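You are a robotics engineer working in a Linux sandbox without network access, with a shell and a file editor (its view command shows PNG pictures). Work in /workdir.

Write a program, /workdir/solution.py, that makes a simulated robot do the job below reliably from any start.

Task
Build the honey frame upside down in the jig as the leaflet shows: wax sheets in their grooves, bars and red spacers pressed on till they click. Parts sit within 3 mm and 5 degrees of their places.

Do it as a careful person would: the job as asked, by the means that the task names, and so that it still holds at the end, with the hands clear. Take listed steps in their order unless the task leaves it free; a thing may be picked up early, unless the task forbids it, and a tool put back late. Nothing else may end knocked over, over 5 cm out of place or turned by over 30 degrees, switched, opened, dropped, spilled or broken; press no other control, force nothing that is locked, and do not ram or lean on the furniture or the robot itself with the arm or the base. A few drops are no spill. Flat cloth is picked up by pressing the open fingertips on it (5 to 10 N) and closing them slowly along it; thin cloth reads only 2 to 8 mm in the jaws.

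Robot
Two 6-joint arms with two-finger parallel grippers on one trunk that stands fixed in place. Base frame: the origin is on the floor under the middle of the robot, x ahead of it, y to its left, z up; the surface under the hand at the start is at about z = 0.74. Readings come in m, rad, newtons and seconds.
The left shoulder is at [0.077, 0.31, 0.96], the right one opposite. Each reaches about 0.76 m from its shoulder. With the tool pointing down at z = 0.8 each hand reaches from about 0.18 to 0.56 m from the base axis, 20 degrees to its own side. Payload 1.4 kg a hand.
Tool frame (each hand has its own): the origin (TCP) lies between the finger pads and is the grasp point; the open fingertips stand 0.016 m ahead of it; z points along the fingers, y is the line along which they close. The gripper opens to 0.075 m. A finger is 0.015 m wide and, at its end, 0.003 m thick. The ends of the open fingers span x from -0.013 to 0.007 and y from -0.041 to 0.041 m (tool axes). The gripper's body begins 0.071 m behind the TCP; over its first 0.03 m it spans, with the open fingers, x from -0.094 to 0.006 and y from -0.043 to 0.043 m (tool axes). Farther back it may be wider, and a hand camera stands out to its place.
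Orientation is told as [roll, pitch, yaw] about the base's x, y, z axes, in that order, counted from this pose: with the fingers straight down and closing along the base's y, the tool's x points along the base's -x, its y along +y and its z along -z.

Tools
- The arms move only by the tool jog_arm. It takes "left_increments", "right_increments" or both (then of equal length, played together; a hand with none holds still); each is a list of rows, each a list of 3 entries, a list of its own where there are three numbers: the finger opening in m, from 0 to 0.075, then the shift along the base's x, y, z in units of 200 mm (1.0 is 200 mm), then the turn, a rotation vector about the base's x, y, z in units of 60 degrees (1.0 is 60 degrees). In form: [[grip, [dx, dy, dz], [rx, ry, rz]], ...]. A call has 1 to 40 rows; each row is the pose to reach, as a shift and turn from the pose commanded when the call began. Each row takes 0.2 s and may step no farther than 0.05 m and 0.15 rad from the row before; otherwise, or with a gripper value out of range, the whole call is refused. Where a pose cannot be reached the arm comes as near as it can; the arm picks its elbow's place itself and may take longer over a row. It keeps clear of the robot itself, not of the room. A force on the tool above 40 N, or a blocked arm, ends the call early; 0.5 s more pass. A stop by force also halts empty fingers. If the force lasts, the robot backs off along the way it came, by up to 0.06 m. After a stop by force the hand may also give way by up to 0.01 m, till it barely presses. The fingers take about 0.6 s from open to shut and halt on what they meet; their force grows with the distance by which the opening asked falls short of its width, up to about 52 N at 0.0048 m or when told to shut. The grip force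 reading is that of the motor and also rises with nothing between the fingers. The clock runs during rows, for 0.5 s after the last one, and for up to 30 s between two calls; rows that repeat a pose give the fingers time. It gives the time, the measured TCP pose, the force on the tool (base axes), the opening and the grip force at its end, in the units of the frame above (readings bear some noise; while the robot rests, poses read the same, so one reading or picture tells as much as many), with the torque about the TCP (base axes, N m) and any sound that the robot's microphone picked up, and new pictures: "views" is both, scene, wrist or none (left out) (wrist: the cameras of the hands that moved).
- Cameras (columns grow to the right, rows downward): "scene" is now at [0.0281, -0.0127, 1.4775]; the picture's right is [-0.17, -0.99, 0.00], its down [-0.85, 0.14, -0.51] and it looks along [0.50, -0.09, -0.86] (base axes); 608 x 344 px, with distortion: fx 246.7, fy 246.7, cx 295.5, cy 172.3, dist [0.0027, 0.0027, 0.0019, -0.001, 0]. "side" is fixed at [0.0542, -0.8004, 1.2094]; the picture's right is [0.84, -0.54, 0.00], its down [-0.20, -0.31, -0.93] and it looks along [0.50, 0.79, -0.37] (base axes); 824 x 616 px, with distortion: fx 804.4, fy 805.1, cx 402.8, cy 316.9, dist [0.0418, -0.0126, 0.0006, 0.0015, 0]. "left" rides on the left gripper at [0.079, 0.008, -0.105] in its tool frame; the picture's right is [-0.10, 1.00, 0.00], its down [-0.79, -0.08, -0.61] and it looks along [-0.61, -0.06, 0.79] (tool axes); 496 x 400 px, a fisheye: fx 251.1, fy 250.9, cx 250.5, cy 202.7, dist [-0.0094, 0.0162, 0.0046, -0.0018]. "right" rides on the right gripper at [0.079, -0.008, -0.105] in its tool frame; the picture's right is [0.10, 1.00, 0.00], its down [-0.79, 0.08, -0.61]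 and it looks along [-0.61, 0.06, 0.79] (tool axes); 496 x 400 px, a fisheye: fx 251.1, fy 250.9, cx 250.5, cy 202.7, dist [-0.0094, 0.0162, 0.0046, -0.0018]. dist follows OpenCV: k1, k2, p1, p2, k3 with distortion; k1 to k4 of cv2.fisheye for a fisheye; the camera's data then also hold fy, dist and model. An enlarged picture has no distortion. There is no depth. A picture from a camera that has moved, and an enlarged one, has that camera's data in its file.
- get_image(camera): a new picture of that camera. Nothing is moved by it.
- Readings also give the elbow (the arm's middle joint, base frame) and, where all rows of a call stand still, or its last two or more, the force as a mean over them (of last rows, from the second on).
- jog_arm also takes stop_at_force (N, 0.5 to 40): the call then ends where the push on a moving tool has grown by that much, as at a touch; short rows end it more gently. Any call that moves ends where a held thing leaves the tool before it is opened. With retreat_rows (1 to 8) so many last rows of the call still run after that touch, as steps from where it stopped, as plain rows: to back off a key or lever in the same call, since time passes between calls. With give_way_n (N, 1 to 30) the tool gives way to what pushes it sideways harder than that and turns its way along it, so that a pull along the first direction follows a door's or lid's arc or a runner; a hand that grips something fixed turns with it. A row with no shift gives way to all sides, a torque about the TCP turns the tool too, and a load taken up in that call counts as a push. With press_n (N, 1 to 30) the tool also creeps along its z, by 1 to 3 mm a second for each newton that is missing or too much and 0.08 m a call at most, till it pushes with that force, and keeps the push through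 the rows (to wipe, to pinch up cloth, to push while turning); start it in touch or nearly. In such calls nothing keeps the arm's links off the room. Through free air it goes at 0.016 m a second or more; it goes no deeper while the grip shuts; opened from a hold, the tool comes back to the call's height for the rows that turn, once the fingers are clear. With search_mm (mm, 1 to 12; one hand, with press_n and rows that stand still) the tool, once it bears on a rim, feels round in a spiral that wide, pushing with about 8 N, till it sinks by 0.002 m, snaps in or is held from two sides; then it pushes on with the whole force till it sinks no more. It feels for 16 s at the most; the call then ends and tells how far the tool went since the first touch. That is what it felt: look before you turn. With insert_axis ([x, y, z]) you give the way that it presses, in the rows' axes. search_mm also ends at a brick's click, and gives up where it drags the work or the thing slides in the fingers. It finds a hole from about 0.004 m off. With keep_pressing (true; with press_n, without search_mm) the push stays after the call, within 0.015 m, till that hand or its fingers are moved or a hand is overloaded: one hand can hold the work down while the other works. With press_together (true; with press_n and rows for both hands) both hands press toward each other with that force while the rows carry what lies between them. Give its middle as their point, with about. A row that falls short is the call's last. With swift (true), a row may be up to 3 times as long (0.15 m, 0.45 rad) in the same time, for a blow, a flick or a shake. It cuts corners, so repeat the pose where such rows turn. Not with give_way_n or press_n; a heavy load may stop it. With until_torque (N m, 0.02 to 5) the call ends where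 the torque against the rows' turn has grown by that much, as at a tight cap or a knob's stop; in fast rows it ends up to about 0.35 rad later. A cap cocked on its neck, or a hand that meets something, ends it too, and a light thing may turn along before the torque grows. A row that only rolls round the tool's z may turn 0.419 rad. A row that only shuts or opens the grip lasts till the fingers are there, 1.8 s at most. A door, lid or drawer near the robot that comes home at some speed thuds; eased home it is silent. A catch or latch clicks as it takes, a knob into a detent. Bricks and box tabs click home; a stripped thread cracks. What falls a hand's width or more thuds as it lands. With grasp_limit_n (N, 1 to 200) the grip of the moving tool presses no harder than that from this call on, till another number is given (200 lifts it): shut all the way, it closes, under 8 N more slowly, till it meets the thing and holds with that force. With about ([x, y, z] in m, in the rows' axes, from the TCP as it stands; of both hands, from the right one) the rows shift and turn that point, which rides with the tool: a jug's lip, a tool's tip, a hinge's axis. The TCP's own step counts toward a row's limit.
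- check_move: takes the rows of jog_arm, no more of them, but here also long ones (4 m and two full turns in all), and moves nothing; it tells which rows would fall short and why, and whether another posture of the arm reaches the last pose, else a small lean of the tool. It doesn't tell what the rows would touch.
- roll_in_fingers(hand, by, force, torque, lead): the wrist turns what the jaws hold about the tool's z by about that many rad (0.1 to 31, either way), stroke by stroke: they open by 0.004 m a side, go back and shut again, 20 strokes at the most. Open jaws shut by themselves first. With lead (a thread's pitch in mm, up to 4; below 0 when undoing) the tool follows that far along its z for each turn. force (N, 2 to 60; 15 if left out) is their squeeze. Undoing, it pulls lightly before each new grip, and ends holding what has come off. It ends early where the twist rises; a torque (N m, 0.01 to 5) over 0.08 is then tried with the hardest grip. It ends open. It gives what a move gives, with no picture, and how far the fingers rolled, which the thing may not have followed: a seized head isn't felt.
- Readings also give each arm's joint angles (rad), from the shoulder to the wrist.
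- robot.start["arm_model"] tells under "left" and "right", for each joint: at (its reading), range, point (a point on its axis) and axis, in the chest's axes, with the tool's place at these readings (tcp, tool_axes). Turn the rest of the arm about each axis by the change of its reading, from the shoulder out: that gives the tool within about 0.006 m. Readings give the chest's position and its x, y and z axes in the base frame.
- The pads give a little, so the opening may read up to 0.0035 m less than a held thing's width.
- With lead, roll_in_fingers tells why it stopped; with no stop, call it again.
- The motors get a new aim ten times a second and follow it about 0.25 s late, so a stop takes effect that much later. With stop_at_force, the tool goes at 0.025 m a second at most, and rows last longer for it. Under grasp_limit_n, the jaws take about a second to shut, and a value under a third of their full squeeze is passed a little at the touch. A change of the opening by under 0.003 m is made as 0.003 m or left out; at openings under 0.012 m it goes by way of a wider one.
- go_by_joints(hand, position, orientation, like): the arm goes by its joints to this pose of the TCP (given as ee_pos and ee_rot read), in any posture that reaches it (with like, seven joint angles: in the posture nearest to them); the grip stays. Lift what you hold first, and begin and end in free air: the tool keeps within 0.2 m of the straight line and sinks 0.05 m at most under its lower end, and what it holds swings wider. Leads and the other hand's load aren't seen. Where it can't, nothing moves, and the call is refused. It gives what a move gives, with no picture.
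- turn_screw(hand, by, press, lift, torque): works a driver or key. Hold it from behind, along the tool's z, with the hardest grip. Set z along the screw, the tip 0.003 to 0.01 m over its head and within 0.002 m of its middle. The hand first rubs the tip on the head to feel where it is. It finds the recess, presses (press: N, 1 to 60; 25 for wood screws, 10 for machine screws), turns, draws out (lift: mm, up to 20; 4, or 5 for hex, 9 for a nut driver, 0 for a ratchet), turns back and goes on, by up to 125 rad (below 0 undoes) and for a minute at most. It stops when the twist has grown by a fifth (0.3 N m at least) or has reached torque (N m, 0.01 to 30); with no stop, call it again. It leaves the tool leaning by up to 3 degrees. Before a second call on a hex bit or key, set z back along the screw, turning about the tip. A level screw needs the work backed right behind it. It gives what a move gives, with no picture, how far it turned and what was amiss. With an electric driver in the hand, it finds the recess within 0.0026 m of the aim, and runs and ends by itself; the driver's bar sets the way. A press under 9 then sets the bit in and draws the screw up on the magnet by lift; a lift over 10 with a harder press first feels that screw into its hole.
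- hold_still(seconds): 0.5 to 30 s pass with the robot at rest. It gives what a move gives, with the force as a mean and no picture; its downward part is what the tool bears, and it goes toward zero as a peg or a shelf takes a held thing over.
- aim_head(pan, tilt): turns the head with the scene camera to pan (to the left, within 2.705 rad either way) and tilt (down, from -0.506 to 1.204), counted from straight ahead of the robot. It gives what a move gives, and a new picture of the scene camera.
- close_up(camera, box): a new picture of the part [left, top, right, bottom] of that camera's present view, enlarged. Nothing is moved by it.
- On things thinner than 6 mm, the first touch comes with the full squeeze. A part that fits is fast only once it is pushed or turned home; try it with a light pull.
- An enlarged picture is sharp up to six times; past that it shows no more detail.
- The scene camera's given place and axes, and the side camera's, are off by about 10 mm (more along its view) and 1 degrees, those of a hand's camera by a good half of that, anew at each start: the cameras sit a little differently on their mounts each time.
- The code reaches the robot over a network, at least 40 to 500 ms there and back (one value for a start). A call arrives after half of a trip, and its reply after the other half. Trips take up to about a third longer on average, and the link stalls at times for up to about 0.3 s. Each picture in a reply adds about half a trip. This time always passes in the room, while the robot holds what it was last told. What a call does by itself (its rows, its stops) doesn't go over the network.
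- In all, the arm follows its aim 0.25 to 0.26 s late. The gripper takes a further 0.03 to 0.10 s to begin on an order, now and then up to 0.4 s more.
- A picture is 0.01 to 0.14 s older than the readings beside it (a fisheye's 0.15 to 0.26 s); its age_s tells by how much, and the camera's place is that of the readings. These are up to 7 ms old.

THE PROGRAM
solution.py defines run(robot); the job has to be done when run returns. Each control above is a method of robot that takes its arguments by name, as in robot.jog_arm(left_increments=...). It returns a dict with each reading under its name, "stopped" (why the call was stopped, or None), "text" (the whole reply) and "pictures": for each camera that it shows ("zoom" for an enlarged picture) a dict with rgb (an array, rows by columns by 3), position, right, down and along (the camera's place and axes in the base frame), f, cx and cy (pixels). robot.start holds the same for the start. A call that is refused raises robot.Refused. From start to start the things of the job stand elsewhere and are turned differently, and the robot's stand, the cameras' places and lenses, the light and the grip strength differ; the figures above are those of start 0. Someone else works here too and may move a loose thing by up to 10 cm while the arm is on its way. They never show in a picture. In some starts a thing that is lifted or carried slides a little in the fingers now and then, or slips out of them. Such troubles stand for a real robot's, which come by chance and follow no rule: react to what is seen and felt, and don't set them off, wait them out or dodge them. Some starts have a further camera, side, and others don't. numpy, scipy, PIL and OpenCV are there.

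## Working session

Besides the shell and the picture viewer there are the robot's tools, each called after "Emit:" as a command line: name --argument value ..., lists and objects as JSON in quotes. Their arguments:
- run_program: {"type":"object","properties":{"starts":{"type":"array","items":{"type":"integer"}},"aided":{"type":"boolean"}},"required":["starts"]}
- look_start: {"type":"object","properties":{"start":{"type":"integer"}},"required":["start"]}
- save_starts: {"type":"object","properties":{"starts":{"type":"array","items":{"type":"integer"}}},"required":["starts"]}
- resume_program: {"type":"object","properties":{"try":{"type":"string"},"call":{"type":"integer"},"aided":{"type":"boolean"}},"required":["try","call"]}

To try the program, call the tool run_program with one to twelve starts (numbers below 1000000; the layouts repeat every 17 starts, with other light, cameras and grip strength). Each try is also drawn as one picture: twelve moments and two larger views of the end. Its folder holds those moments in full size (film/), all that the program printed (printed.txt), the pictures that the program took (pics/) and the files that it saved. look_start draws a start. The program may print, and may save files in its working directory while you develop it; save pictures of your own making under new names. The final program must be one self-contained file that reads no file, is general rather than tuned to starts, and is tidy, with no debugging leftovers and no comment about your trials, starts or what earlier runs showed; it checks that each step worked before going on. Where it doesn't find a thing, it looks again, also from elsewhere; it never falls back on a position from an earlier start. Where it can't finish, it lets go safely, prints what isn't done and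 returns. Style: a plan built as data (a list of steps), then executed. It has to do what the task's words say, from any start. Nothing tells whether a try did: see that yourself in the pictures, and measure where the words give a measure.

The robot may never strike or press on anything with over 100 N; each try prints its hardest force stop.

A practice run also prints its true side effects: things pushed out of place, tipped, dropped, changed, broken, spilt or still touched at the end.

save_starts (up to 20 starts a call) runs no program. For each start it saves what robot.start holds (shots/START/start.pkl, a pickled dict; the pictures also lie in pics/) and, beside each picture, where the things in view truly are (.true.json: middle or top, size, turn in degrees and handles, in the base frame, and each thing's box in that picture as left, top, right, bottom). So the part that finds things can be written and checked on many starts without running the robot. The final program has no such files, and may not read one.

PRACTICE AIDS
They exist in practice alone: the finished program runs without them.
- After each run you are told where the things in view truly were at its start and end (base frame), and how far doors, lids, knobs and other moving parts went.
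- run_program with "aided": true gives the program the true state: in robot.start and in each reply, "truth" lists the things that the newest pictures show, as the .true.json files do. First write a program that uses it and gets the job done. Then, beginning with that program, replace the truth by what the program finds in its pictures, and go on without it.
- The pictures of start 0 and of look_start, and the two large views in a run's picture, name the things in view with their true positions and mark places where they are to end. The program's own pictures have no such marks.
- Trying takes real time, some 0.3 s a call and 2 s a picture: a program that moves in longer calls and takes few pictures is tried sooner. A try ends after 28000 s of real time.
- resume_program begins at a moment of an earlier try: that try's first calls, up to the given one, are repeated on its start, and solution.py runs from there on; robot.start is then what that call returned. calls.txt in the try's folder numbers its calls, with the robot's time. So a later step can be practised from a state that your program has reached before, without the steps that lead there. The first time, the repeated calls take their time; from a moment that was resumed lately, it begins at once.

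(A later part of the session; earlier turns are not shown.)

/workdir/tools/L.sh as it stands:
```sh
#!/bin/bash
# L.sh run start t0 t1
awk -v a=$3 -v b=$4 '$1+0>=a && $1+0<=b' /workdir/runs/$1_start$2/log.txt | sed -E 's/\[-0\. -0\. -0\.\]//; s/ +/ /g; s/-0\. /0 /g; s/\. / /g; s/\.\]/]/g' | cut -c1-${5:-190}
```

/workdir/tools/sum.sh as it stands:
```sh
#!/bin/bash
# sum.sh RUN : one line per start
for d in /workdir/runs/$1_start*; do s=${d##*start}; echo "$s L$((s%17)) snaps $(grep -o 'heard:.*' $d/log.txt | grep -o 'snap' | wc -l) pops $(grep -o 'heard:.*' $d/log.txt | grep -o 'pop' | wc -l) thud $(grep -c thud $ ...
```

```bash
cd /workdir; cat src/i_hold.py
```

```text
# ---------------------------------------------------------------- choosing how to hold a part

@dataclass(eq=False)
class Berth:
    """A pose in which a part lies or is to lie, and how high it has to be lifted to be free there."""
    T: np.ndarray
    entry: float
    final: bool = False
    aloft: bool = False          # it goes from one hand to the other here
    taker: np.ndarray = None     # the room which that other hand needs


@dataclass(eq=False)
class Hold:
    arm: Arm
    tool: np.ndarray     # the tool's pose in the part's frame
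    width: float         # 0 if the shut fingers only push on it
    cost: float


def gape(width):
    """How far the fingers are open as they go for a hold of that width."""
    return width + 0.022 if width else 0.0


DETOUR = 1.1    # the price of changing the hold on the way
REGRIP = 1.2    # the price of having to take hold anew to press a part home
AWKWARD = 2.0   # the price above which a spacer is rather dragged nearer first
REPEAT = 0.5    # the price of going for a part in a way that has been tried before


class Holds:
    """Many ways to hold a part that lies at T, as tool poses in its frame, with a width and a price for each.

    The pads may meet it askew; once lifted it lies flat against them, and the tool has the settled pose.
    """

    def __init__(self, part, T, skewed=True):
        up, options = T[2, :3], []
        skews = [(0, 0)] + skewed * {RED: [(twist, 0) for twist in both_ways(10, 20)], SIDE: [], WAX: []}.get(
            part.kind, [(0, skew) for skew in both_ways(6, 11, 15, 18, 21, 24, 27)])
        angles = np.array([(*skew, lean) for skew in skews for lean in range(-95, 96, 5)]) * DEG
        for (point, axis, width), sign in itertools.product(part.kind.holds, BOTH):
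            if abs(axis @ up) > 0.72:
                continue
            close = sign * axis
            down = unit(close * (close @ up) - up)
            tools, settled = np.tile(pose(vec(*point) * MM), (2, len(angles), 1, 1))
            square = np.c_[np.cross(close, down), close, down]
            for poses, turns in ((tools, angles), (settled, angles * Z)):
                poses[:, :3, :3] = square @ Rotation.from_euler("ZXY", turns).as_matrix()
            tips = np.array([(x, y * (width / 2 + 2), 16 - PAD / MM, 1000) for x in (-4.1, 7) for y in BOTH]) * MM
            rise = np.maximum(TABLE_Z + 1.5 * MM - ((T @ tools)[:, 2] @ tips.T).min(1), 0)[:, None] * up
            tools[:, :3, 3] += rise
            settled[:, :3, 3] += rise
            options.append((tools @ pose(-Z * PAD), settled @ pose(-Z * PAD), np.full(len(angles), width * MM),
                            1.5 * np.abs(angles[:, :2]).sum(1) + 12 * angles[:, 1] ** 4 + 0.1 * angles[:, 2] ** 2))
        self.tools, self.settled, self.widths, self.prices = map(np.concatenate, zip(*options))
        self.pads = (self.tools @ (0, 0, PAD, 1))[:, :3]

    def reach(self, arm, source, berth):
        """For each hold, the price of reaching it at the source and at the berth."""
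        return (tightness(arm, source.T @ self.tools, source),
                np.min([tightness(arm, berth.T @ twin @ self.settled, berth) for twin in TWINS], axis=0))


class Pokes:
    """Many ways to set the shut fingertips on a spot of a part's upper side, in the form of Holds."""

    def __init__(self, part, spot, lean=35):
        tools = aimed(spot, range(0, 360, 20), range(5, lean + 1, 10), range(0, 360, 20), 0.0) @ place(-1.5, 0, -16)
        tools[:, 2, 3] += np.abs(tools[:, 2, :2]) @ vec(5.5, 2.8) * MM
        self.tools = self.settled = inverse(part.T) @ tools
        self.widths, self.prices = np.zeros(len(tools)), 1 + tools[:, 2, 2]


def holds_between(part, source, berth):
    if source.aloft:
        holds = Holds(part, berth.T, skewed=False)
        holds.prices += 4 * (part.bounds[1][2] - holds.pads[:, 2])
    else:
        holds = Holds(part, source.T)
    holds.prices += 2 * np.linalg.norm(np.cross(holds.pads - part.centre, source.T[2, :3]), axis=1)
    return holds


def tightness(arm, T, berth):
    """The price of tool poses for being near the joints' ends, in a berth and above it; fine work needs more room."""
    least = np.minimum(arm.slack(T), arm.slack(shifted(T, Z * (berth.entry + 0.012))))
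    lack = np.maximum((0.27 if berth.final or berth.aloft else 0.17) - least, 0)
    return np.where(least < 0.03, np.inf, 16 * lack ** 2 + 6 * np.maximum(lack - 0.11, 0))


def nearness(free):
    return np.inf if free < 4 * MM else 60 * max(0.009 - free, 0)


def crowding(arm, room, T, opening, load):
    """The price of a tool pose for being near things, for a low camera, and for bringing the links near the load."""
    q = arm.joints(T)
    free = min(arm.clearance(room, q, opening, enough=0.02, grace=8 * MM),
               apart(load, link_balls(arm.placed_links(q))) - 0.02)
    return nearness(free) + 100 * max(0.02 - camera_height(T), 0)


def weakness(arm, T, point, newtons):
    """The price of pushing down at a point with the tool at T, which the soft wrist joints may not manage."""
    effort = newtons / arm.might(arm.joints(T), point)
    return 0.35 * effort + 5 * max(effort - 0.85, 0)


def letting_go(arm, room, part, tool, width, berth):
    """The price of the best way to bring a part so held into a berth, and the pose in which it is then let go."""
    best = np.inf, None
    for twin in TWINS:
        end = berth.T @ twin
        price = tightness(arm, end @ tool, berth)
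        if berth.final and part.kind.presses and price < best[0]:
            price += min(weakness(arm, end @ tool, apply(end @ tool, Z * PAD), part.kind.newtons), REGRIP)
        if berth.taker is not None and price < best[0]:
            price += nearness(apart(hand_balls(end @ tool, width + 0.014), berth.taker) - 0.012)
        for short in np.arange(0, 0.071 if part.kind is WAX and berth.final else 0.001, 0.01):
            if price + 8 * short < best[0]:
                T = shifted(end, Z * short)
                cost = price + 8 * short + crowding(arm, room, T @ tool, width + 0.012, part.balls(T))
                best = min(best, (cost, T), key=lambda option: option[0])
    return best


def cheapest(cell, arms, part, T, holds, bounds, sequel, limit=np.inf):
    """The hold on a part at T that costs least with what follows.

    bounds(arm) gives the cost of reaching each hold, and one that its sequel cannot beat.
    """
    itself, best = Room([Body("part", part.pieces)]), None
    loose = Room([TRUNK] + [other for other in cell.parts if other is not part and other.lies_loose()])
    for arm in arms:
        room, (first, least) = cell.room(arm, without=[part], alone=True), bounds(arm)
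        first = first + holds.prices
        for k in np.argsort(first + least)[:800]:
            tool, width = holds.tools[k], holds.widths[k]
            if first[k] + least[k] >= limit:
                break
            if itself.clearance(placed(tool, HAND_BALLS), floor=-np.inf) < 0.012:
                continue
            repeats = sum(taker is arm and np.linalg.norm(gap(U, T @ tool) * (1, 1, 1, 0.05, 0.05, 0.05)) < 0.018
                          for taker, U in part.tried)
            cost = first[k] + crowding(arm, room, T @ tool, gape(width), part.balls(T)) + REPEAT * repeats
            cost += 40 * (0.014 - loose.clearance(hand_balls(T @ tool, gape(width)), 0.014, floor=-np.inf))
            cost += sequel(arm, holds.settled[k], width) if cost + least[k] < limit else np.inf
            if cost < limit:
                best, limit = Hold(arm, tool, width, cost), cost
    return best


def hold_to_carry(cell, arms, part, source, berth, limit=np.inf):
    """The best hold by which one of the arms takes the part from the source (None: its hand) to the berth, or None."""
    rooms = {arm: cell.room(arm, without=[part], alone=True) for arm in arms}
    for room in rooms.values():
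        room.balls = None

    def sequel(arm, tool, width):
        return letting_go(arm, rooms[arm], part, tool, width, berth)[0]

    if source is None:
        arm = cell.holder(part)
        cost = sequel(arm, inverse(arm.grip), arm.width) if arm in arms else np.inf
        return Hold(arm, inverse(arm.grip), arm.width, cost) if cost < limit else None
    holds = holds_between(part, source, berth)
    return cheapest(cell, arms, part, source.T, holds, lambda arm: holds.reach(arm, source, berth), sequel, limit)


def hold_to_press(cell, part, point, poke):
    """The best way to push a point of the part down, holding it or with shut fingers, or None."""
    holds = Pokes(part, apply(part.T, point)) if poke else Holds(part, part.T, skewed=False)
    seat = Berth(part.T, 0.01, final=True)
    if not poke:
        holds.prices += 12 * np.linalg.norm((holds.pads - point)[:, :2], axis=1)

    def bounds(arm):
        return tightness(arm, part.T @ holds.tools, seat), np.zeros(len(holds.tools))

    def sequel(arm, tool, _):
        return 2 * weakness(arm, part.T @ tool, apply(part.T @ tool, Z * PAD), part.kind.newtons)

    return cheapest(cell, cell.arms, part, part.T, holds, bounds, sequel)


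def room_around(cell, part):
    return Room([TRUNK, cell.bench] + [other for other in cell.parts if other is not part])


def hold_to_drag(cell, part):
    """The best way to set the shut fingertips on a part, or None, and the shift that then takes it into the open."""
    room, middle, lying = room_around(cell, part), part.middle(), Berth(part.T, 0.01)

    def merit(shift):
        free = [room.clearance(part.balls(shifted(part.T, shift * share)), floor=-np.inf) for share in (0.3, 0.6, 1)]
        return 3 * min(free) + free[-1] - 0.2 * np.linalg.norm((middle + shift - 0.42 * X) * (1, 0.3, 0))

    shift = max((turn(Z * angle * DEG) @ X * 0.04 for angle in range(0, 360, 30)), key=merit)
    holds = Pokes(part, middle + Z * (np.abs(part.T[2, :3]) @ part.size) / 2, lean=55)
    end, rooms = shifted(part.T, shift), {arm: cell.room(arm, without=[part], alone=True) for arm in cell.arms}

    def bounds(arm):
        return tightness(arm, part.T @ holds.tools, lying), tightness(arm, end @ holds.tools, lying)

    def sequel(arm, tool, width):
        return tightness(arm, end @ tool, lying) + crowding(arm, rooms[arm], end @ tool, width, part.balls(end))

    return cheapest(cell, cell.arms, part, part.T, holds, bounds, sequel), shift


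def where_it_lies(cell, part):
    room = room_around(cell, part)
    for rise in np.arange(0.008, 0.141, 0.004):
        if room.clearance(part.balls(shifted(part.T, Z * rise))) > 3 * MM:
            break
    return Berth(part.T, rise)


def stops_for(cell, part):
    """Berths on the free table before the jig, and in the air above it; a tumbled part may be turned anyhow."""
    spots = [apply(cell.bench.T, (x, y, 0)) for x in (-0.09, -0.13) for y in np.arange(-0.3, 0.31, 0.06)]
    if part.tumbled():
        lying = [(DICE.choice(spots), turn(Z * DICE.uniform(-np.pi, np.pi)) @ DICE.choice(part.kind.attitudes()))
                 for _ in range(150 * (part.kind is not WAX))]
        aloft = [(DICE.uniform((0.32, -0.08, 0.87), (0.36 + part.radius / 2, 0.08, 1.0)), R)
                 for R in Rotation.from_quat(DICE.normal(size=(150 * (part.kind is not RED), 4))).as_matrix()]
    else:
        yaws = {RED: range(0, 180, 30), TOP: (0,), BOTTOM: (0,)}.get(part.kind, ())
        lying = itertools.product(spots, [cell.bench.T[:3, :3] @ turn(Z * yaw * DEG) for yaw in yaws])
        middles = [vec(0.34, y, z) for y in (-0.07, 0, 0.07) for z in (0.87, 0.93)] * (part.kind in (SIDE, WAX))
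        aloft = itertools.product(middles, [turn(Z * yaw * DEG) @ turn(lean * 30 * DEG)
                                            for yaw in range(0, 180, 45) for lean in (0 * X, *both_ways(X, Y))])
    room, stops = room_around(cell, part), []
    for spot, R in lying:
        T = pose(spot + Z * (np.abs(R[2]) @ part.size) / 2 - R @ part.centre, R)
        if room.clearance(part.balls(T), floor=-np.inf) > 0.035 and cell.table.bare(apply(T, part.rim)):
            stops.append(Berth(T, 0.004))
    for middle, R in aloft:
        T = pose(middle - R @ part.centre, R)
        if room.clearance(part.balls(T)) > 0.03:
            stops.append(Berth(T, 0.0, aloft=True))
    return stops


def least_costs(cell, part, source, berth):
    """For each arm, a cost that no hold from source to berth can beat."""
    if source is None:
        return np.array([0 if arm.held is part else np.inf for arm in cell.arms])
    holds = holds_between(part, source, berth)
    return np.array([(holds.prices + sum(holds.reach(arm, source, berth))).min() for arm in cell.arms])


def next_leg(cell, part, source, seat):
    """Where to take the part next on its way to its seat, and by which hold; it changes hands between if that helps."""
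    hold = hold_to_carry(cell, cell.arms, part, source, seat)
    best, limit, relays = (seat, hold), hold.cost - DETOUR if hold else 6.0, []
    for stop in stops_for(cell, part) if limit > 0 else ():
        first, onward = least_costs(cell, part, source, stop), least_costs(cell, part, stop, seat)
        relays += [(first[i] + onward[j], first[i], stop, cell.arms[i], cell.arms[j])
                   for i, j in itertools.product((0, 1), (0, 1)) if i != j or not stop.aloft]
    for rank, (least, least_first, stop, giver, taker) in enumerate(sorted(relays, key=lambda option: option[0])):
        if least + (0.02 * rank if best[1] else 0) >= limit:
            break
        onward = hold_to_carry(cell, [taker], part, stop, seat, limit - least_first)
        if onward and stop.aloft:
            stop = Berth(stop.T, 0.0, aloft=True, taker=hand_balls(stop.T @ onward.tool, gape(onward.width)))
        first = onward and hold_to_carry(cell, [giver], part, source, stop, limit - onward.cost)
        if first:
            best, limit = (stop, first), first.cost + onward.cost - 0.15
    return best if best[1] else refuge(cell, part, source)


def refuge(cell, part, source=None):
    """Where a part can best be left, and by which hold, or None for both.

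    That is the free table; what is in the hand may also go back where it was taken, or be let go a little too high.
    """
    berths, best = [stop for stop in stops_for(cell, part) if not stop.aloft], (None, None)
    berths += [part.source] * bool(part.source and not source)
    for rise in (0,) if source else (0, 0.008, 0.016):
        for berth in [Berth(shifted(berth.T, Z * rise), berth.entry) for berth in berths]:
            hold = hold_to_carry(cell, cell.arms, part, source, berth, best[1].cost - 0.05 if best[1] else np.inf)
            best = (berth, hold) if hold else best
        if best[1]:
            break
    return best
```

```bash
cd /workdir; cat src/k_plan.py
```

```text
# ---------------------------------------------------------------- the job

@dataclass(frozen=True)
class Step:
    title: str
    kind: Kind
    seat: tuple    # of the middle of the part's underside, in mm from that of the jig


PLAN = [
    Step("lay the top bar in the jig, groove up", TOP, (0, 0, 20)),
    Step("press on the right side bar", SIDE, (0, -173.5, 20)),
    Step("press on the middle side bar", SIDE, (0, 0, 20)),
    Step("press on the left side bar", SIDE, (0, 173.5, 20)),
    Step("slide the left wax sheet into its grooves", WAX, (0, 86.9, 32)),
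    Step("slide the right wax sheet into its grooves", WAX, (0, -86.9, 32)),
    Step("press on the bottom bar", BOTTOM, (0, 0, 150)),
    Step("press on the left spacer", RED, (0, 190.3, 20.4)),
    Step("press on the right spacer", RED, (0, -190.3, 20.4)),
]
SETBACKS = 24    # how often things may go wrong before the robot gives up


class Builder(Hands):
    """Carries out the steps of a plan, checks each, and takes stock when something goes wrong."""

    def __init__(self, robot):
        super().__init__(robot)
        self.done, self.silent = {}, []    # the part of each step done; the steps that ended without their click

    def seat(self, step):
        return Berth(self.bench.T @ place(*step.seat), step.kind.entry * MM, final=True)

    def clicks_due(self, *more):
        return sum(bool(step.kind.presses) for step in [*self.done, *more])

    def has_clicked(self, step, part):
        """A click that the steps done do not account for is that of the part at this step's seat."""
        if step.kind.presses and self.clicks() >= self.clicks_due(step) and part.off(self.seat(step).T)[0] < 0.015:
            part.snapped = part.fast = True
        return part.snapped

    def choose(self, kind, seat):
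        """The part to use: one in the hand or at the seat already, else the handiest; a lost one is looked for."""
        part = min((part for part in self.parts if part.kind is kind and not part.seated),
                   key=lambda part: (not self.holder(part), part.off(seat.T)[0] > 0.03, part.lost,
                                     np.linalg.norm(part.middle() - seat.T[:3, 3] + X * 0.2)))
        if part.lost:
            self.seek(part, seat)
        return part

    def seek(self, part, seat):
        """Looks all over for a lost part, at first only for a clear sight of it."""
        likely = ([part.T] + [shifted(seat.T, Z * rise) for rise in np.arange(0, seat.entry, 0.02)]
                  + [self.bench.T @ T for kind, T in RACKED if kind is part.kind])
        for least in (0.55, 0.35):
            if any(self.find(part, camera, view, likely, least) for camera, view in self.outlooks(part.middle())):
                return
            part.mirages.clear()
        raise Trouble(f"a {part.name} is nowhere to be seen")

    def deliver(self, part, seat):
        """Takes the part to its seat, if need be by way of the table or the other hand; gives the watching cameras."""
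        for _ in range(4):
            source = None if self.holder(part) else where_it_lies(self, part)
            berth, hold = next_leg(self, part, source, seat)
            awkward = hold is None or part.kind is RED and hold.cost > AWKWARD and not part.tried
            if source and awkward and self.drag(part):
                continue
            if hold is None:
                break
            if source:
                self.grasp(part, hold)
                self.lift(hold.arm, source.entry)
            if berth.aloft:
                self.hand_over(hold.arm, berth, seat)
                berth = seat
            cameras = self.put(self.holder(part), berth)
            if berth is seat:
                return cameras
            self.let_go(hold.arm)
            part.T = part.nearest_twin(berth.T)
            self.expect(part, cameras, self.doubt_about(part, 3))
        raise Trouble(f"the {part.name} cannot be brought to its place")

    def press_home(self, arm, seat):
        """Presses the held part; if it gives no click and is seen to be astray, it is lifted again."""
        self.press(arm, arm.held)
        if not arm.held.snapped:
            self.expect_held(arm, [arm, self.head])
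            if not arm.held.near(seat.T, 9):
                arm.withdraw(Z * seat.entry)
                raise Trouble(f"the {arm.held.name} has not gone into its place")

    def sits(self, part, seat, cameras):
        """Whether the cameras see the part at its seat, or near enough to be pressed into it."""
        part.T = part.nearest_twin(seat.T)
        self.expect(part, cameras, doubt(1.5, 1))
        return part.near(seat.T, 6 if part.kind.presses else 3)

    def fresh_eyes(self, part, seat):
        """Clears the view of a seat and gives the cameras for a second opinion on the part in it."""
        self.clear_hands()
        for arm in sorted(self.arms, key=lambda arm: -arm.side * seat.T[1, 3]):
            if self.bring_eye(arm, apply(seat.T, part.rim), 0.2):
                return [arm, self.head]
        return [self.head]

    def carry_out(self, step):
        """Puts a part in its place and presses it home; its click tells that it sits, else it is checked by sight."""
        seat, cameras = self.seat(step), [self.head]
        part, pressed = self.choose(step.kind, seat), bool(step.kind.presses)
        if not self.has_clicked(step, part) and (pressed or self.holder(part) or not part.near(seat.T, 3)):
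            cameras = self.deliver(part, seat)
            if pressed:
                self.press_home(self.holder(part), seat)
        if self.holder(part):
            self.let_go(self.holder(part))
        part.T = part.nearest_twin(seat.T)
        if not self.has_clicked(step, part):
            if not (self.sits(part, seat, cameras) or self.sits(part, seat, self.fresh_eyes(part, seat))):
                raise Trouble(f"the {part.name} does not sit in its place")
            self.press_again(part, seat)
        if pressed and not self.has_clicked(step, part) and self.silent.count(step) < 2:
            self.silent.append(step)
            raise Trouble(f"the {part.name} has not clicked")
        if step.kind is not WAX:
            part.T = part.nearest_twin(seat.T)
        part.seated, self.done[step] = True, part
        print("done:", step.title)
        self.mend(part.middle())

    def mend(self, spot, thorough=False):
        """Presses anew while a click is missing: the parts in doubt, else the others, beginning near the spot."""
        steps = sorted((step for step in self.done if step.kind.presses),
                       key=lambda step: np.linalg.norm(self.done[step].middle() - spot))
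        doubtful = [step for step in steps if not self.done[step].fast]
        for step in doubtful * 2 + steps * (thorough or not doubtful):
            if self.clicks() < self.clicks_due():
                self.press_again(self.done[step], self.seat(step))
                self.done[step].T = self.done[step].nearest_twin(self.seat(step).T)

    def clear_hands(self):
        """Notes what has left the fingers, and gets the empty hands out of the way."""
        for arm in self.arms:
            arm.set_opening(arm.opening)
            if arm.held and not arm.holding():
                part, arm.held = arm.held, None
                part.lost = not part.seated
                part.T = shifted(part.T, -Z * part.height() * part.lost)
            if arm.held and (arm.held.seated or arm.held.snapped):
                self.let_go(arm)
            if not arm.held and arm.clearance(self.room(arm, alone=True), arm.q) < 0.008 and not self.parked(arm):
                self.let_go(arm)
        for arm in self.arms * 2:
            self.park(arm)

    def fallen(self):
        """Whether the joined side bars are gone from their places, as the head and then the free hands see it."""
        bars = {part: part.T for part in self.done.values() if part.kind is SIDE and part.snapped}
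        for camera in [self.head] + [arm for arm in self.arms if bars and not arm.held]:
            if camera is self.head or self.bring_eye(camera, [bar.middle() for bar in bars], 0.2):
                for bar, T in bars.items():
                    standing, bar.T = self.watch(bar, [camera], doubt(1, 0.5)) > 0.25 and bar.near(T, 4), T
                    if standing:
                        return False
        return bool(bars)

    def inspect(self):
        """Takes back the steps whose parts are seen to have left their places; what is joined cannot have.

        A side bar that leans is righted where it stands, since it would take the frame along if it were lifted.
        """
        for step, part in list(self.done.items()):
            if part.snapped and self.clicks() >= self.clicks_due() or part.kind is TOP and self.clicks():
                continue
            T, seat = part.T, self.seat(step)
            if not self.watch(part, [self.head], doubt(1.5, 1)):
                self.find(part, self.head, self.table_view(), [T])
            if part.snapped and part.leans_in(seat.T):
                part.fast = False
                self.press_again(part, seat)
                part.T = part.nearest_twin(seat.T)
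            elif part.near(seat.T, 7):
                part.T = T
            else:
                part.seated = part.snapped = part.fast = False
                del self.done[step]
                print("undone:", step.title)

    def stand_down(self):
        """Leaves what is still held where it is safe, and takes the hands away."""
        for arm in self.arms:
            with contextlib.suppress(Trouble):
                berth = arm.held and arm.holding() and refuge(self, arm.held)[0]
                if berth:
                    self.put(arm, berth)
            with contextlib.suppress(Trouble):
                if arm.held:
                    self.sink(arm, shifted(arm.held.T, -Z * arm.held.height()), 0)
                    self.let_go(arm)
        with contextlib.suppress(Trouble):
            self.clear_hands()

    def execute(self, plan):
        for _ in range(SETBACKS):
            try:
                if self.table is None:
                    self.survey()
                self.clear_hands()
                if self.fallen():
                    print("the frame has fallen out of the jig")
                    self.done.clear()
                    break
                if not any(arm.held for arm in self.arms):
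                    self.inspect()
                if len(self.done) == len(plan):
                    self.mend(self.bench.T[:3, 3], thorough=True)
                    break
                for step in plan:
                    if step not in self.done:
                        self.carry_out(step)
            except (Trouble, self.robot.Refused) as trouble:
                print("setback:", trouble)
        self.stand_down()
        for step in plan:
            if step not in self.done:
                print("NOT DONE:", step.title)
        if self.clicks() < self.clicks_due():
            print(f"NOT DONE: {self.clicks_due() - self.clicks()} of the pressed parts did not click home")


def run(robot):
    Builder(robot).execute(PLAN)
```

```bash
cd /workdir; tools/sum.sh 059; tools/L.sh 059 226 940 1075
```

```text
223 L2 snaps 6 pops 0 thud 0 done 9 setb 0 via 1 repress 0 noroute 0 leant 0 purch 6 9 10 10 26 35 4 5 6 5  1069.2 END cpu 80
225 L4 snaps 6 pops 0 thud 0 done 9 setb 0 via 0 repress 0 noroute 4 leant 0 purch 7 10 10 10 22 36 4 6 6  1220.2 END cpu 79
226 L5 snaps 5 pops 1 thud 0 done 7 setb 1 via 1 repress 0 noroute 2 leant 0 purch 6 10 10 4 29 35 3  1095.4 END cpu 107
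228 L7 snaps 6 pops 0 thud 0 done 9 setb 0 via 2 repress 0 noroute 3 leant 0 purch 5 10 10 10 25 35 4 7 6 5 5  1310.2 END cpu 137
232 L11 snaps 6 pops 0 thud 0 done 9 setb 0 via 1 repress 1 noroute 3 leant 0 purch 7 10 10 10 23 36 4 4 7 5  1365.5 END cpu 134
233 L12 snaps 6 pops 0 thud 0 done 9 setb 0 via 1 repress 0 noroute 6 leant 0 purch 8 10 9 4 24 38 4 5 7 6  1098.8 END cpu 111
236 L15 snaps 3 pops 0 thud 0 done 5 setb 1 via 2 repress 0 noroute 4 leant 0 purch 7 10 10 3 29 31   741.3 END cpu 71
237 L16 snaps 6 pops 0 thud 0 done 9 setb 0 via 1 repress 0 noroute 3 leant 0 purch 7 10 9 4 27 38 4 5 7 6  1200.6 END cpu 104
243 L5 snaps 7 pops 1 thud 0 done 9 setb 0 via 1 repress 0 noroute 5 leant 0 purch 7 4 10 4 25 37 4 6 6 5  1385.6 END cpu 153
253 L15 snaps 6 pops 0 thud 0 done 9 setb 0 via 2 repress 0 noroute 2 leant 0 purch 7 10 10 3 29 38 4 6 7 6  1170.4 END cpu 136
256 L1 snaps 6 pops 0 thud 0 done 9 setb 0 via 1 repress 1 noroute 2 leant 0 purch 7 10 10 10 27 37 4 5 6 5  1281.7 END cpu 123
273 L1 snaps 6 pops 0 thud 0 done 9 setb 3 via 2 repress 1 noroute 1 leant 0 purch 7 8 10 11 24 38 3 4 6 7 4 6  1555.2 END cpu 176
 940.0 part [-0.7 -0.8 150.3 0 0.1 -0.1] w8.6 F[-1.9 -0.1 -0.5]
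 940.0 == put done purchase 0.3 
 947.9 travel r 1 [-0.32 -0.25 0.34 -0.34 0 0 ] [3 -3 -4 1 -3 1] w15.2 F[2.1 -0.1 1.6]
 948.9 aim_here r [1 1 0 -1 0 1]
 950.9 slide l [-0.9 1.7 -2.1 0.6 0.5 0.2] miss2.4 w8.6 F[-3.3 -0.3 4.8] push 7
 953.1 slide l [-1.9 2.1 -3.6 0.9 0.8 0.3] miss3.8 w8.6 F[-3.5 0.3 9.1] push 13
 955.3 slide l [-2.7 2.6 -4.7 1 1.2 0.5] miss5.1 w8.6 F[3.4 -0.6 14.2] push 17
 957.7 slide l [-5.1 3.5 -5.8 1.1 2.2 1.1] miss8.8 w8.6 F[0.6 -0.7 17 ] push 21
 961.2 >> heard: snap
 961.2 >> stopped in row 11 (left hand): the held thing left the tool; the commanded pose is now the measured one
 962.2 aim_here l [-1 1 -1 -3 2 2]
 979.4 == press done clicks 4 
 981.0 jaws l 14 w14.0 F[-0.9 0.3 -0.4] 0.1
 983.6 slide l [-0.8 0.1 0.6 0.2 0 0 ] miss0.8 w14.0 F[-1.5 0.4 -2.3]
 983.6 == let_go done 
 983.6 PRINT done: press on the bottom bar
 983.6 ##### spacer SEAT [0 190.3 20.4 0 0 0 ] l0.62@[0,0,12] w37 t35 k0 t0.6
 983.6 off l goal [0 0 10] 20 28
 983.6 off l start [0 0 30] 9 29
 987.3 slide l [-1.1 0.4 3 0 -0.1 0.3] miss1.4 w58.8 F[2.8 0.7 0.8]
 996.9 travel l 3 [-0.64 0.48 0.76 -1.34 0.62 -1.62] [-1 -1 0 9 -3 -1] w58.8 F[-0.3 -0.5 2.4]
 996.9 v059 l:0.32/180 d8.5 s:0.00/1 d0.0 | spacer 0.51 0.66/24 [-68 181.1 0 0 0 -39.8] mv1.9 f15 t1.4 stray left 8
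1006.8 steady l [4.9 -0.4 4.6 0.3 -2.2 0 ] miss5.1 w58.8 F[-0.7 0.8 2.9] sag [-1 9 6 13 -16 -4] 10s
1006.8 v060 l:0.29/161 d2.3 s:0.28/14 d0.2 | spacer 0.54 0.63/34 [-61.6 190.1 0 0 0 -41.6] mv11.1 f15 t1.2 stray spacer 8
1016.3 steady l [3.5 -2.3 3.2 0.1 -1.4 -0.4] miss4.2 w58.8 F[-2.2 -1.6 3.8] sag [7 14 7 16 -16 1] 10s
1018.9 slide l [3 -10.4 24 2.3 -4.7 -1.5] miss13.0 w58.4 F[-19.2 -8.1 24.7]
1035.1 aim_here l [-2 -4 -7 14 21 6]
1035.1 steady l [14.5 -2.8 30.4 4.9 -7 -0.3] miss17.3 w58.8 F[-1.4 0.8 2 ] sag [0 0 0 0 0 0] 16s
1035.1 PRINT setback: the hand does not get to the spacer
1036.5 jaws l 59 w58.8 F[-1.3 0 1.9] 0.0
1038.1 jaws l 73 w72.8 F[-0.1 -1.3 1.2] 0.1
1040.9 slide l [-0.7 -0.2 -0.1 0 -0.2 0.1] miss0.8 w72.8 F[-1.2 0.5 0 ]
1040.9 == let_go done 
1042.3 jaws r 15 w15.2 F[-0.1 0 -0.2] 0.0
1042.3 off l start [-10 -10 14] 17 31
1044.9 slide l [-0.3 -1.2 1.1 -0.2 -0.3 0 ] miss1.3 w72.8 F[-1 2.6 0.5]
1053.8 travel l 2 [0.32 -0.25 0.34 -0.34 0 0 ] [-3 -3 2 -1 4 -3] w72.8 F[0.5 -0.4 -1.2]
1054.8 aim_here l [-2 0 0 1 2 1]
1054.8 v061 s:0.34/339 d0.0 | side bar NOT 0.01 0.01/46 [0 -173.5 20 0 0 0 ] mv0.0 f9 t0.5
1054.8 v062 s:0.20/417 d0.0 | side bar NOT 0.03 0.03/51 [0 0 20 0 0 0] mv0.0 f9 t0.7
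1054.8 v063 s:0.33/351 d0.0 | side bar NOT 0.02 0.04/47 [0 173.5 20 0 0 0 ] mv0.0 f9 t0.5 stray side bar 3
1062.7 travel l 1 [0.14 -0.1 0.8 -1.36 -0.91 -0.34] [-1 4 -1 6 8 -1] w72.8 F[-0.8 0.8 2.5]
1062.7 v064 l:0.13/252 d0.0 | side bar NOT 0.04 0.07/22 [0 -173.5 20 0 0 0 ] mv0.0 f15 t1.2 stray left 3
1062.7 v065 l:0.10/326 d0.0 | side bar NOT 0.00 0.01/50 [0 0 20 0 0 0] mv0.0 f15 t1.3
1062.7 v066 l:0.16/201 d0.0 | side bar NOT 0.04 0.05/33 [0 173.5 20 0 0 0 ] mv0.0 f15 t1.0
1073.3 travel r 1 [-0.11 0.46 0.44 -1.22 1.32 0.42] [-1 -1 3 -8 -9 1] w15.2 F[0 -1.2 1.2]
1073.3 v067 r:0.21/353 d0.0 | side bar NOT 0.04 0.08/48 [0 -173.5 20 0 0 0 ] mv0.0 f15 t1.9 stray right 3
1073.3 v068 r:0.05/278 d0.0 | side bar NOT 0.01 0.03/27 [0 0 20 0 0 0] mv0.0 f15 t2.2 stray right 8
1073.3 v069 r:0.07/229 d0.0 | side bar NOT 0.02 0.05/31 [0 173.5 20 0 0 0 ] mv0.0 f15 t1.8 stray right 8
1073.3 PRINT the frame has fallen out of the jig
```

```bash
cd /workdir; cat src/j_work.py
```

```text
# ---------------------------------------------------------------- handling parts

SWERVE = 4.2 * MM    # how far a part may stray sideways as it goes in


class Hands(Cell):
    """Takes parts up, sets them down and presses them home."""

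    def expect(self, part, cameras, basis):
        """Looks at a part, which counts as lost if it is not there, and tells how well it was found."""
        rating = self.watch(part, cameras, basis)
        if not rating:
            part.lost = not (self.holder(part) or part.seated)
            part.mirages += [part.T] * part.lost
            raise Trouble(f"the {part.name} is not seen where it should be")
        return rating

    def expect_held(self, arm, cameras, wide=1.0, settling=np.zeros(3)):
        if not arm.holding():
            raise Trouble(f"the {arm.held.name} has left the fingers")
        sliding = turned(arm.T, doubt((2, 0.8, 2), (1, 2, 1)) * wide)
        self.expect(arm.held, cameras, np.c_[sliding, np.r_[0, 0, 0, settling]])

    def look_again(self, part, arm):
        """Seeks a loose part anew, since it may have been shifted or lie otherwise than it seemed to."""
        if part.long:
            lengthwise = [part.T @ place(0, y, 0) for y in (0, *both_ways(20, 40, 60, 80, 100))]
            self.find(part, self.head, self.table_view(), lengthwise)
        else:
            self.find(part, arm, arm.enlarged((90, 40, 410, 330)), [part.T] * (not part.tumbled()))

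    def way_out(self, arm, part, T):
        """The best straight shift that takes the open hand from pose T clear of the part."""
        itself, room, best = Room([part]), self.room(arm, without=[part]), (-np.inf, None)
        for way in (Z, unit(Z - T[:3, 2]), -T[:3, 2], unit(Z - 0.4 * T[:3, 2]), unit(Z + 0.3 * T[:3, 2])):
            far = 0.025
            while far < 0.15 and itself.clearance(hand_balls(shifted(T, way * far), 0.0)) < 0.014:
                far += 0.005
            path = np.array([shifted(T, way * d) for d in np.linspace(0.005, far, 6)])
            free = np.array([min(arm.clearance(room, arm.joints(U), arm.opening, enough=0.015, grace=8 * MM),
                                 itself.clearance(hand_balls(U, arm.opening), floor=-np.inf) + 5 * MM) for U in path])
            merit = free.min() + free.mean() - 0.1 * far + 0.3 * min(arm.slack(path).min() - 0.05, 0)
            best = max(best, (merit, way * far), key=lambda option: option[0])
        return best[1]

    def approach(self, part, hold):
        """Takes the hand to just before a hold by sight; gives the tool's pose in that hold."""
        arm = hold.arm
        part.tried.append((arm, part.T @ hold.tool))
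        self.make_way(arm)
        arm.opening = gape(hold.width)
        back = self.way_out(arm, part, part.T @ hold.tool)
        planned = shifted(part.T @ hold.tool, back)
        self.go_near(arm, planned)
        for mm in (3, 1, 1, 1):
            rating = self.expect(part, [arm, self.head], self.doubt_about(part, mm))
            unsure = mm > 1 if part.tumbled() else rating < 0.45 and part.kind not in (SIDE, WAX)
            if unsure and not (part.seated or self.holder(part)):
                self.look_again(part, arm)
            hover = shifted(part.T @ hold.tool, back)
            if np.linalg.norm(gap(planned, hover) / doubt(25, 20)) > 1:
                raise Trouble(f"the {part.name} has been moved")
            miss = arm.miss(hover, 0.6)
            if miss > 0.012:
                arm.slide(hover, 0.04, tremor=0.5, linger=3)
            elif miss > 3 * MM:
                arm.steady(hover, 3 * MM, 2)
            if miss < 8 * MM:
                break
        return part.T @ hold.tool

    def grasp(self, part, hold):
        arm, T = hold.arm, self.approach(part, hold)
        grounded = part.kind is not RED and hand_balls(T, hold.width)[:, 2].min() < TABLE_Z + 4 * MM
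        near = shifted(T, Z * 4 * MM * grounded)
        arm.slide(near, 0.03)
        arm.steady(near, 1.5 * MM, 4, 0.2 if grounded else 0.6)
        if arm.miss(near) > 4 * MM:
            raise Trouble(f"the hand does not get to the {part.name}")
        if grounded:    # the fingertips rest on the table as they shut, to get as much of a low bar as they can
            for arm.opening in (hold.width + 0.014, hold.width + 0.008):
                arm.slide(T, force=-4.5 * Z, tremor=1.0, linger=7)
        arm.set_opening(0.0, grasp_limit_n=40)
        if not max(hold.width - 0.004, 0.6 * MM) < arm.width < hold.width + 0.006:
            raise Trouble(f"the {part.name} is not between the fingers")
        arm.held, arm.clasp = part, arm.width
        arm.grip = arm.first_grip = inverse(arm.T) @ part.T

    def let_go(self, arm):
        """Opens the hand and draws it away from what is nearest."""
        part = arm.held or min(self.parts, key=lambda near: Room([near]).distances(arm.T[None, :3, 3]).min())
        arm.held = None
        arm.set_opening(min(max(arm.width + 0.014, arm.opening), WIDE_OPEN))
        arm.withdraw(self.way_out(arm, part, arm.T))

    def bring(self, arm, T, speed=0.008, point=(0, 0, 0), **options):
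        """Slides the held part to pose T."""
        arm.slide(T @ inverse(arm.grip), speed, point=apply(T, point), **options)

    def lift(self, arm, entry):
        """Lifts the held part free, upon which it lies flat against the pads; sets it back if it hangs by an edge."""
        part = arm.held
        part.source = Berth(part.T, entry)
        arm.withdraw(Z * (entry + 0.012))
        normal = arm.grip[:3, np.abs(arm.grip[1, :3]).argmax()]
        settling = np.cross(normal * np.sign(normal[1]), Y)
        arm.grip = arm.first_grip = screw(np.r_[0, 0, 0, 0.75 * settling], Z * PAD) @ arm.grip
        arm.arrange()
        self.expect_held(arm, [arm, self.head], 1.5, 0.3 * arm.T[:3, :3] @ settling)
        if arm.purchase() < 2.5 * MM and len(part.tried) < 3:
            self.sink(arm, part.source.T, entry)
            self.let_go(arm)
            raise Trouble(f"the {part.name} has slid in the fingers")

    def end_pose(self, arm, berth):
        end = letting_go(arm, self.room(arm, alone=True), arm.held, inverse(arm.grip), arm.width, berth)[1]
        if end is None:
            raise Trouble(f"the {arm.held.name} cannot be brought there as it is held")
        return end

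    def hand_over(self, giver, meeting, seat):
        """Passes the held part to the other hand, which takes it as the seat needs."""
        meeting.taker = meeting.taker - (0, 0, 0, 6 * MM)    # the part never lies in the fingers quite as planned
        part, T = giver.held, self.end_pose(giver, meeting) @ inverse(giver.grip)
        self.go_near(giver, T)
        giver.slide(T, 0.04)
        self.expect_held(giver, [giver, self.head])
        hold = hold_to_carry(self, [self.other(giver)], part, Berth(part.T, 0.0, aloft=True), seat)
        if hold is None:
            raise Trouble(f"the other hand cannot take the {part.name} over")
        self.grasp(part, hold)
        self.let_go(giver)
        self.expect_held(hold.arm, [*self.arms, self.head])

    def line_up(self, arm, target, cameras, tolerance):
        """Brings the held part to the target pose by sight; tells whether it got there."""
        for wide in (1.0, 0.5, 0.3, 0.3, 0.3):
            self.expect_held(arm, cameras, wide)
            T = target @ inverse(arm.grip)
            miss = arm.miss(T)
            if miss < tolerance:
                break
            if arm.miss(T, 1) > 0.022:
                arm.slide(shifted(T, Z * 0.01), 0.03, tremor=0.5, linger=3)
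            else:
                arm.steady(T, tolerance)
            if max(miss, arm.miss(T)) < 2 * tolerance and wide < 1:
                break
        return arm.miss(T) < tolerance + 1.5 * MM

    def notch(self, arm, hover, end, wall):
        """Sets a side bar's leaning foot on its notch, slides it to the wall and rights it; tells if it caught."""
        for T, force, tremor in ((shifted(hover, -Z * 7 * MM), -1.1 * Z, 0.7),
                                 (shifted(hover, (4 * wall - 8 * Z) * MM), 0.5 * wall - 1.2 * Z, 0.5),
                                 (shifted(end, Z * 9 * MM), 0.3 * wall - 0.6 * Z, 0.7)):
            self.bring(arm, T, tremor=tremor, force=force, linger=4)
            if (arm.held.T - end)[:3, 3] @ wall > 4 * MM or abs((arm.held.T - end)[:3, 3] @ end[:3, 0]) > SWERVE:
                return False
        return True

    def sink(self, arm, end, entry, cameras=()):
        """Feels the held part down towards the pose end, pushing a little where it sticks; gives the height left.

        It goes no farther once the part swerves, since that would drag along what is under it. On a long way the
        cameras keep an eye on it, since an arm that strays by a few mm pries the side bars off.
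        """
        height = lowest = seen = arm.held.T[2, 3] - end[2, 3]
        newtons = 0.0
        while height > MM and newtons < 3:
            if cameras and seen - height > 0.017 and height > 0.01:
                self.watch(arm.held, cameras, self.doubt_about(arm.held, 1))
                height = lowest = seen = arm.held.T[2, 3] - end[2, 3]
            step = min(0.002 if newtons else 0.02 if 0.022 < height < entry - 0.026 else 0.005, height)
            lower = shifted(end, Z * (height - step))
            self.bring(arm, lower, 0.008 + step / 3, tremor=0.7, force=-newtons * Z, linger=4)
            *swerve, height = (arm.held.T - end)[:3, 3]
            if np.hypot(*swerve) > SWERVE:
                break
            newtons = 0.0 if lowest - height > max(0.3 * step, MM) else newtons + (1.2 if height > 2.5 * MM else 3)
            lowest = min(lowest, height)
        return height

    def put(self, arm, berth):
        """Brings the held part into a berth and keeps hold of it; gives the cameras that look on."""
        part, end = arm.held, self.end_pose(arm, berth)
        entry = berth.entry - (end - berth.T)[2, 3]
        hover = shifted(end, Z * (entry + 0.005))
        notched, tight = part.kind is SIDE and berth.final, berth.final or part.kind in (SIDE, WAX)
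        wall = self.bench.T[:3, 1] * (1 if apply(inverse(self.bench.T), end[:3, 3])[1] < -0.05 else -1)
        if notched:
            hover = screw(np.r_[-wall * 4 * MM, np.cross(Z, wall) * 5 * DEG], hover[:3, 3] + wall * 4.5 * MM) @ hover
        self.go_near(arm, shifted(hover, Z * 0.012) @ inverse(arm.grip))
        stroke = [arm.joints(between(hover, end, share) @ inverse(arm.grip)) for share in (0, 0.5, 1)]
        points = apply(shifted(end, Z * entry), part.feet)
        if part.long:    # the other hand looks at the half on its own side
            points = np.vstack([points[(points - points.mean(0))[:, 1] * arm.side < 0], points.mean(0)])
        cameras, other = [arm, self.head], self.other(arm)
        for attempt, aside in enumerate(np.outer((0, 0, 0, 1.5, -1.5), end[:3, 0] * MM)):
            above, below = shifted(hover, aside), shifted(end, aside)
            if tight and attempt % 2 == 0 and self.bring_eye(other, points, 0.13, arm.T[:3, 1], attempt > 0, stroke):
                cameras = [other, arm, self.head]
            if self.line_up(arm, above, cameras, (part.kind.play if tight else 4) * MM):
                caught = not notched or self.notch(arm, above, below, wall)
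                drops_in = not tight or part.kind is TOP and attempt > 0
                if caught and self.sink(arm, below, entry, cameras) < (12 if drops_in else 4) * MM:
                    return cameras
                arm.withdraw(Z * max(above[2, 3] - part.T[2, 3] + 0.004, 0.004))
        raise Trouble(f"the {part.name} does not go in")

    def touch(self, part, hold, newtons):
        """Sets the shut fingertips on a part; gives the tool's pose."""
        arm, T = hold.arm, self.approach(part, hold)
        arm.slide(shifted(T, Z * 5 * MM), 0.03)
        arm.steady(shifted(T, Z * 5 * MM), 1.5 * MM)
        arm.slide(T, tremor=0.7, force=-newtons * Z, linger=4)
        return T

    def drag(self, part):
        """Draws a part that is hard to take into the open with the shut fingertips; tells whether a hand got at it."""
        hold, shift = hold_to_drag(self, part)
        if hold is None:
            return False
        arm, T = hold.arm, self.touch(part, hold, 3)
        start = arm.T
        arm.slide(shifted(T, shift), 0.015, tremor=0.6, force=unit(shift) - 3 * Z, linger=4)
        part.T = shifted(part.T, (arm.T - start)[:3, 3] * (0.8, 0.8, 0))    # it slips a little under the fingertips
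        arm.withdraw(self.way_out(arm, part, arm.T))
        if not self.watch(part, [arm, self.head], self.doubt_about(part, 6)):
            self.look_again(part, arm)
        return True

    def press(self, arm, part):
        """Pushes down on the part, harder and harder, till it clicks."""
        self.make_way(arm)
        T, point, before = arm.T, apply(arm.T, Z * PAD), self.clicks()
        ample, way = part.kind.newtons + 8, arm.slant(point)
        most, utmost = min(arm.might(arm.q, point), ample), min(1.1 * arm.might(arm.q, point, way), ample)
        pushes = [(-Z * newtons, 0.4) for newtons in (7, *np.arange(13, most - 1.5, 4), most)] + [(-Z * most, 1.0)]
        if arm.held and utmost > most + 1:    # what is held bears a slanting push, from which bare fingertips slide off
            pushes += [(way * newtons, 0.7) for newtons in (*np.arange(most + 3, utmost - 1.5, 3), utmost)]
        with contextlib.suppress(Blocked):
            for force, tremor in pushes:
                if self.clicks() <= before:
                    arm.slide(T, 0.008, tremor, force, point, linger=3)
        part.snapped |= self.clicks() > before
        self.ease_off(arm, T, point)
        part.fast |= self.clicks() > before
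        part.snapped |= part.fast

    def ease_off(self, arm, T, point):
        """Ends a push begun at pose T. At the last the hand stays as it is; to rise or turn back would undo a joint."""
        arm.slide(shifted(T, -Z * 4 * MM), 0.008, force=-5 * Z, point=point, linger=4, anyhow=True)
        arm.slide(shifted(arm.T, -Z * MM), 0.008, point=point, linger=3, anyhow=True)

    def press_again(self, part, seat):
        """Goes for a part at its seat anew, in one way after another, till there is one more click."""
        before, kind = self.clicks(), part.kind
        for point, poke in [(point, True) for point in kind.pokes] + [(point, False) for point in kind.presses]:
            hold = self.clicks() <= before and hold_to_press(self, part, vec(*point) * MM, poke)
            if hold and poke:
                self.touch(part, hold, 2)
                self.press(hold.arm, part)
                hold.arm.withdraw(self.way_out(hold.arm, part, hold.arm.T))
            elif hold:
                self.grasp(part, hold)
                self.expect_held(hold.arm, [hold.arm, self.head], 0.5)
                end = part.nearest_twin(seat.T)
                if part.leans_in(end):
                    self.bring(hold.arm, shifted(end, Z * (part.T - end)[2, 3]), tremor=0.7, force=-Z, linger=4)
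                self.sink(hold.arm, end, seat.entry)
                self.press(hold.arm, part)
                self.let_go(hold.arm)

    def clicks(self):
        return sum(arm.clicks for arm in self.arms)
```

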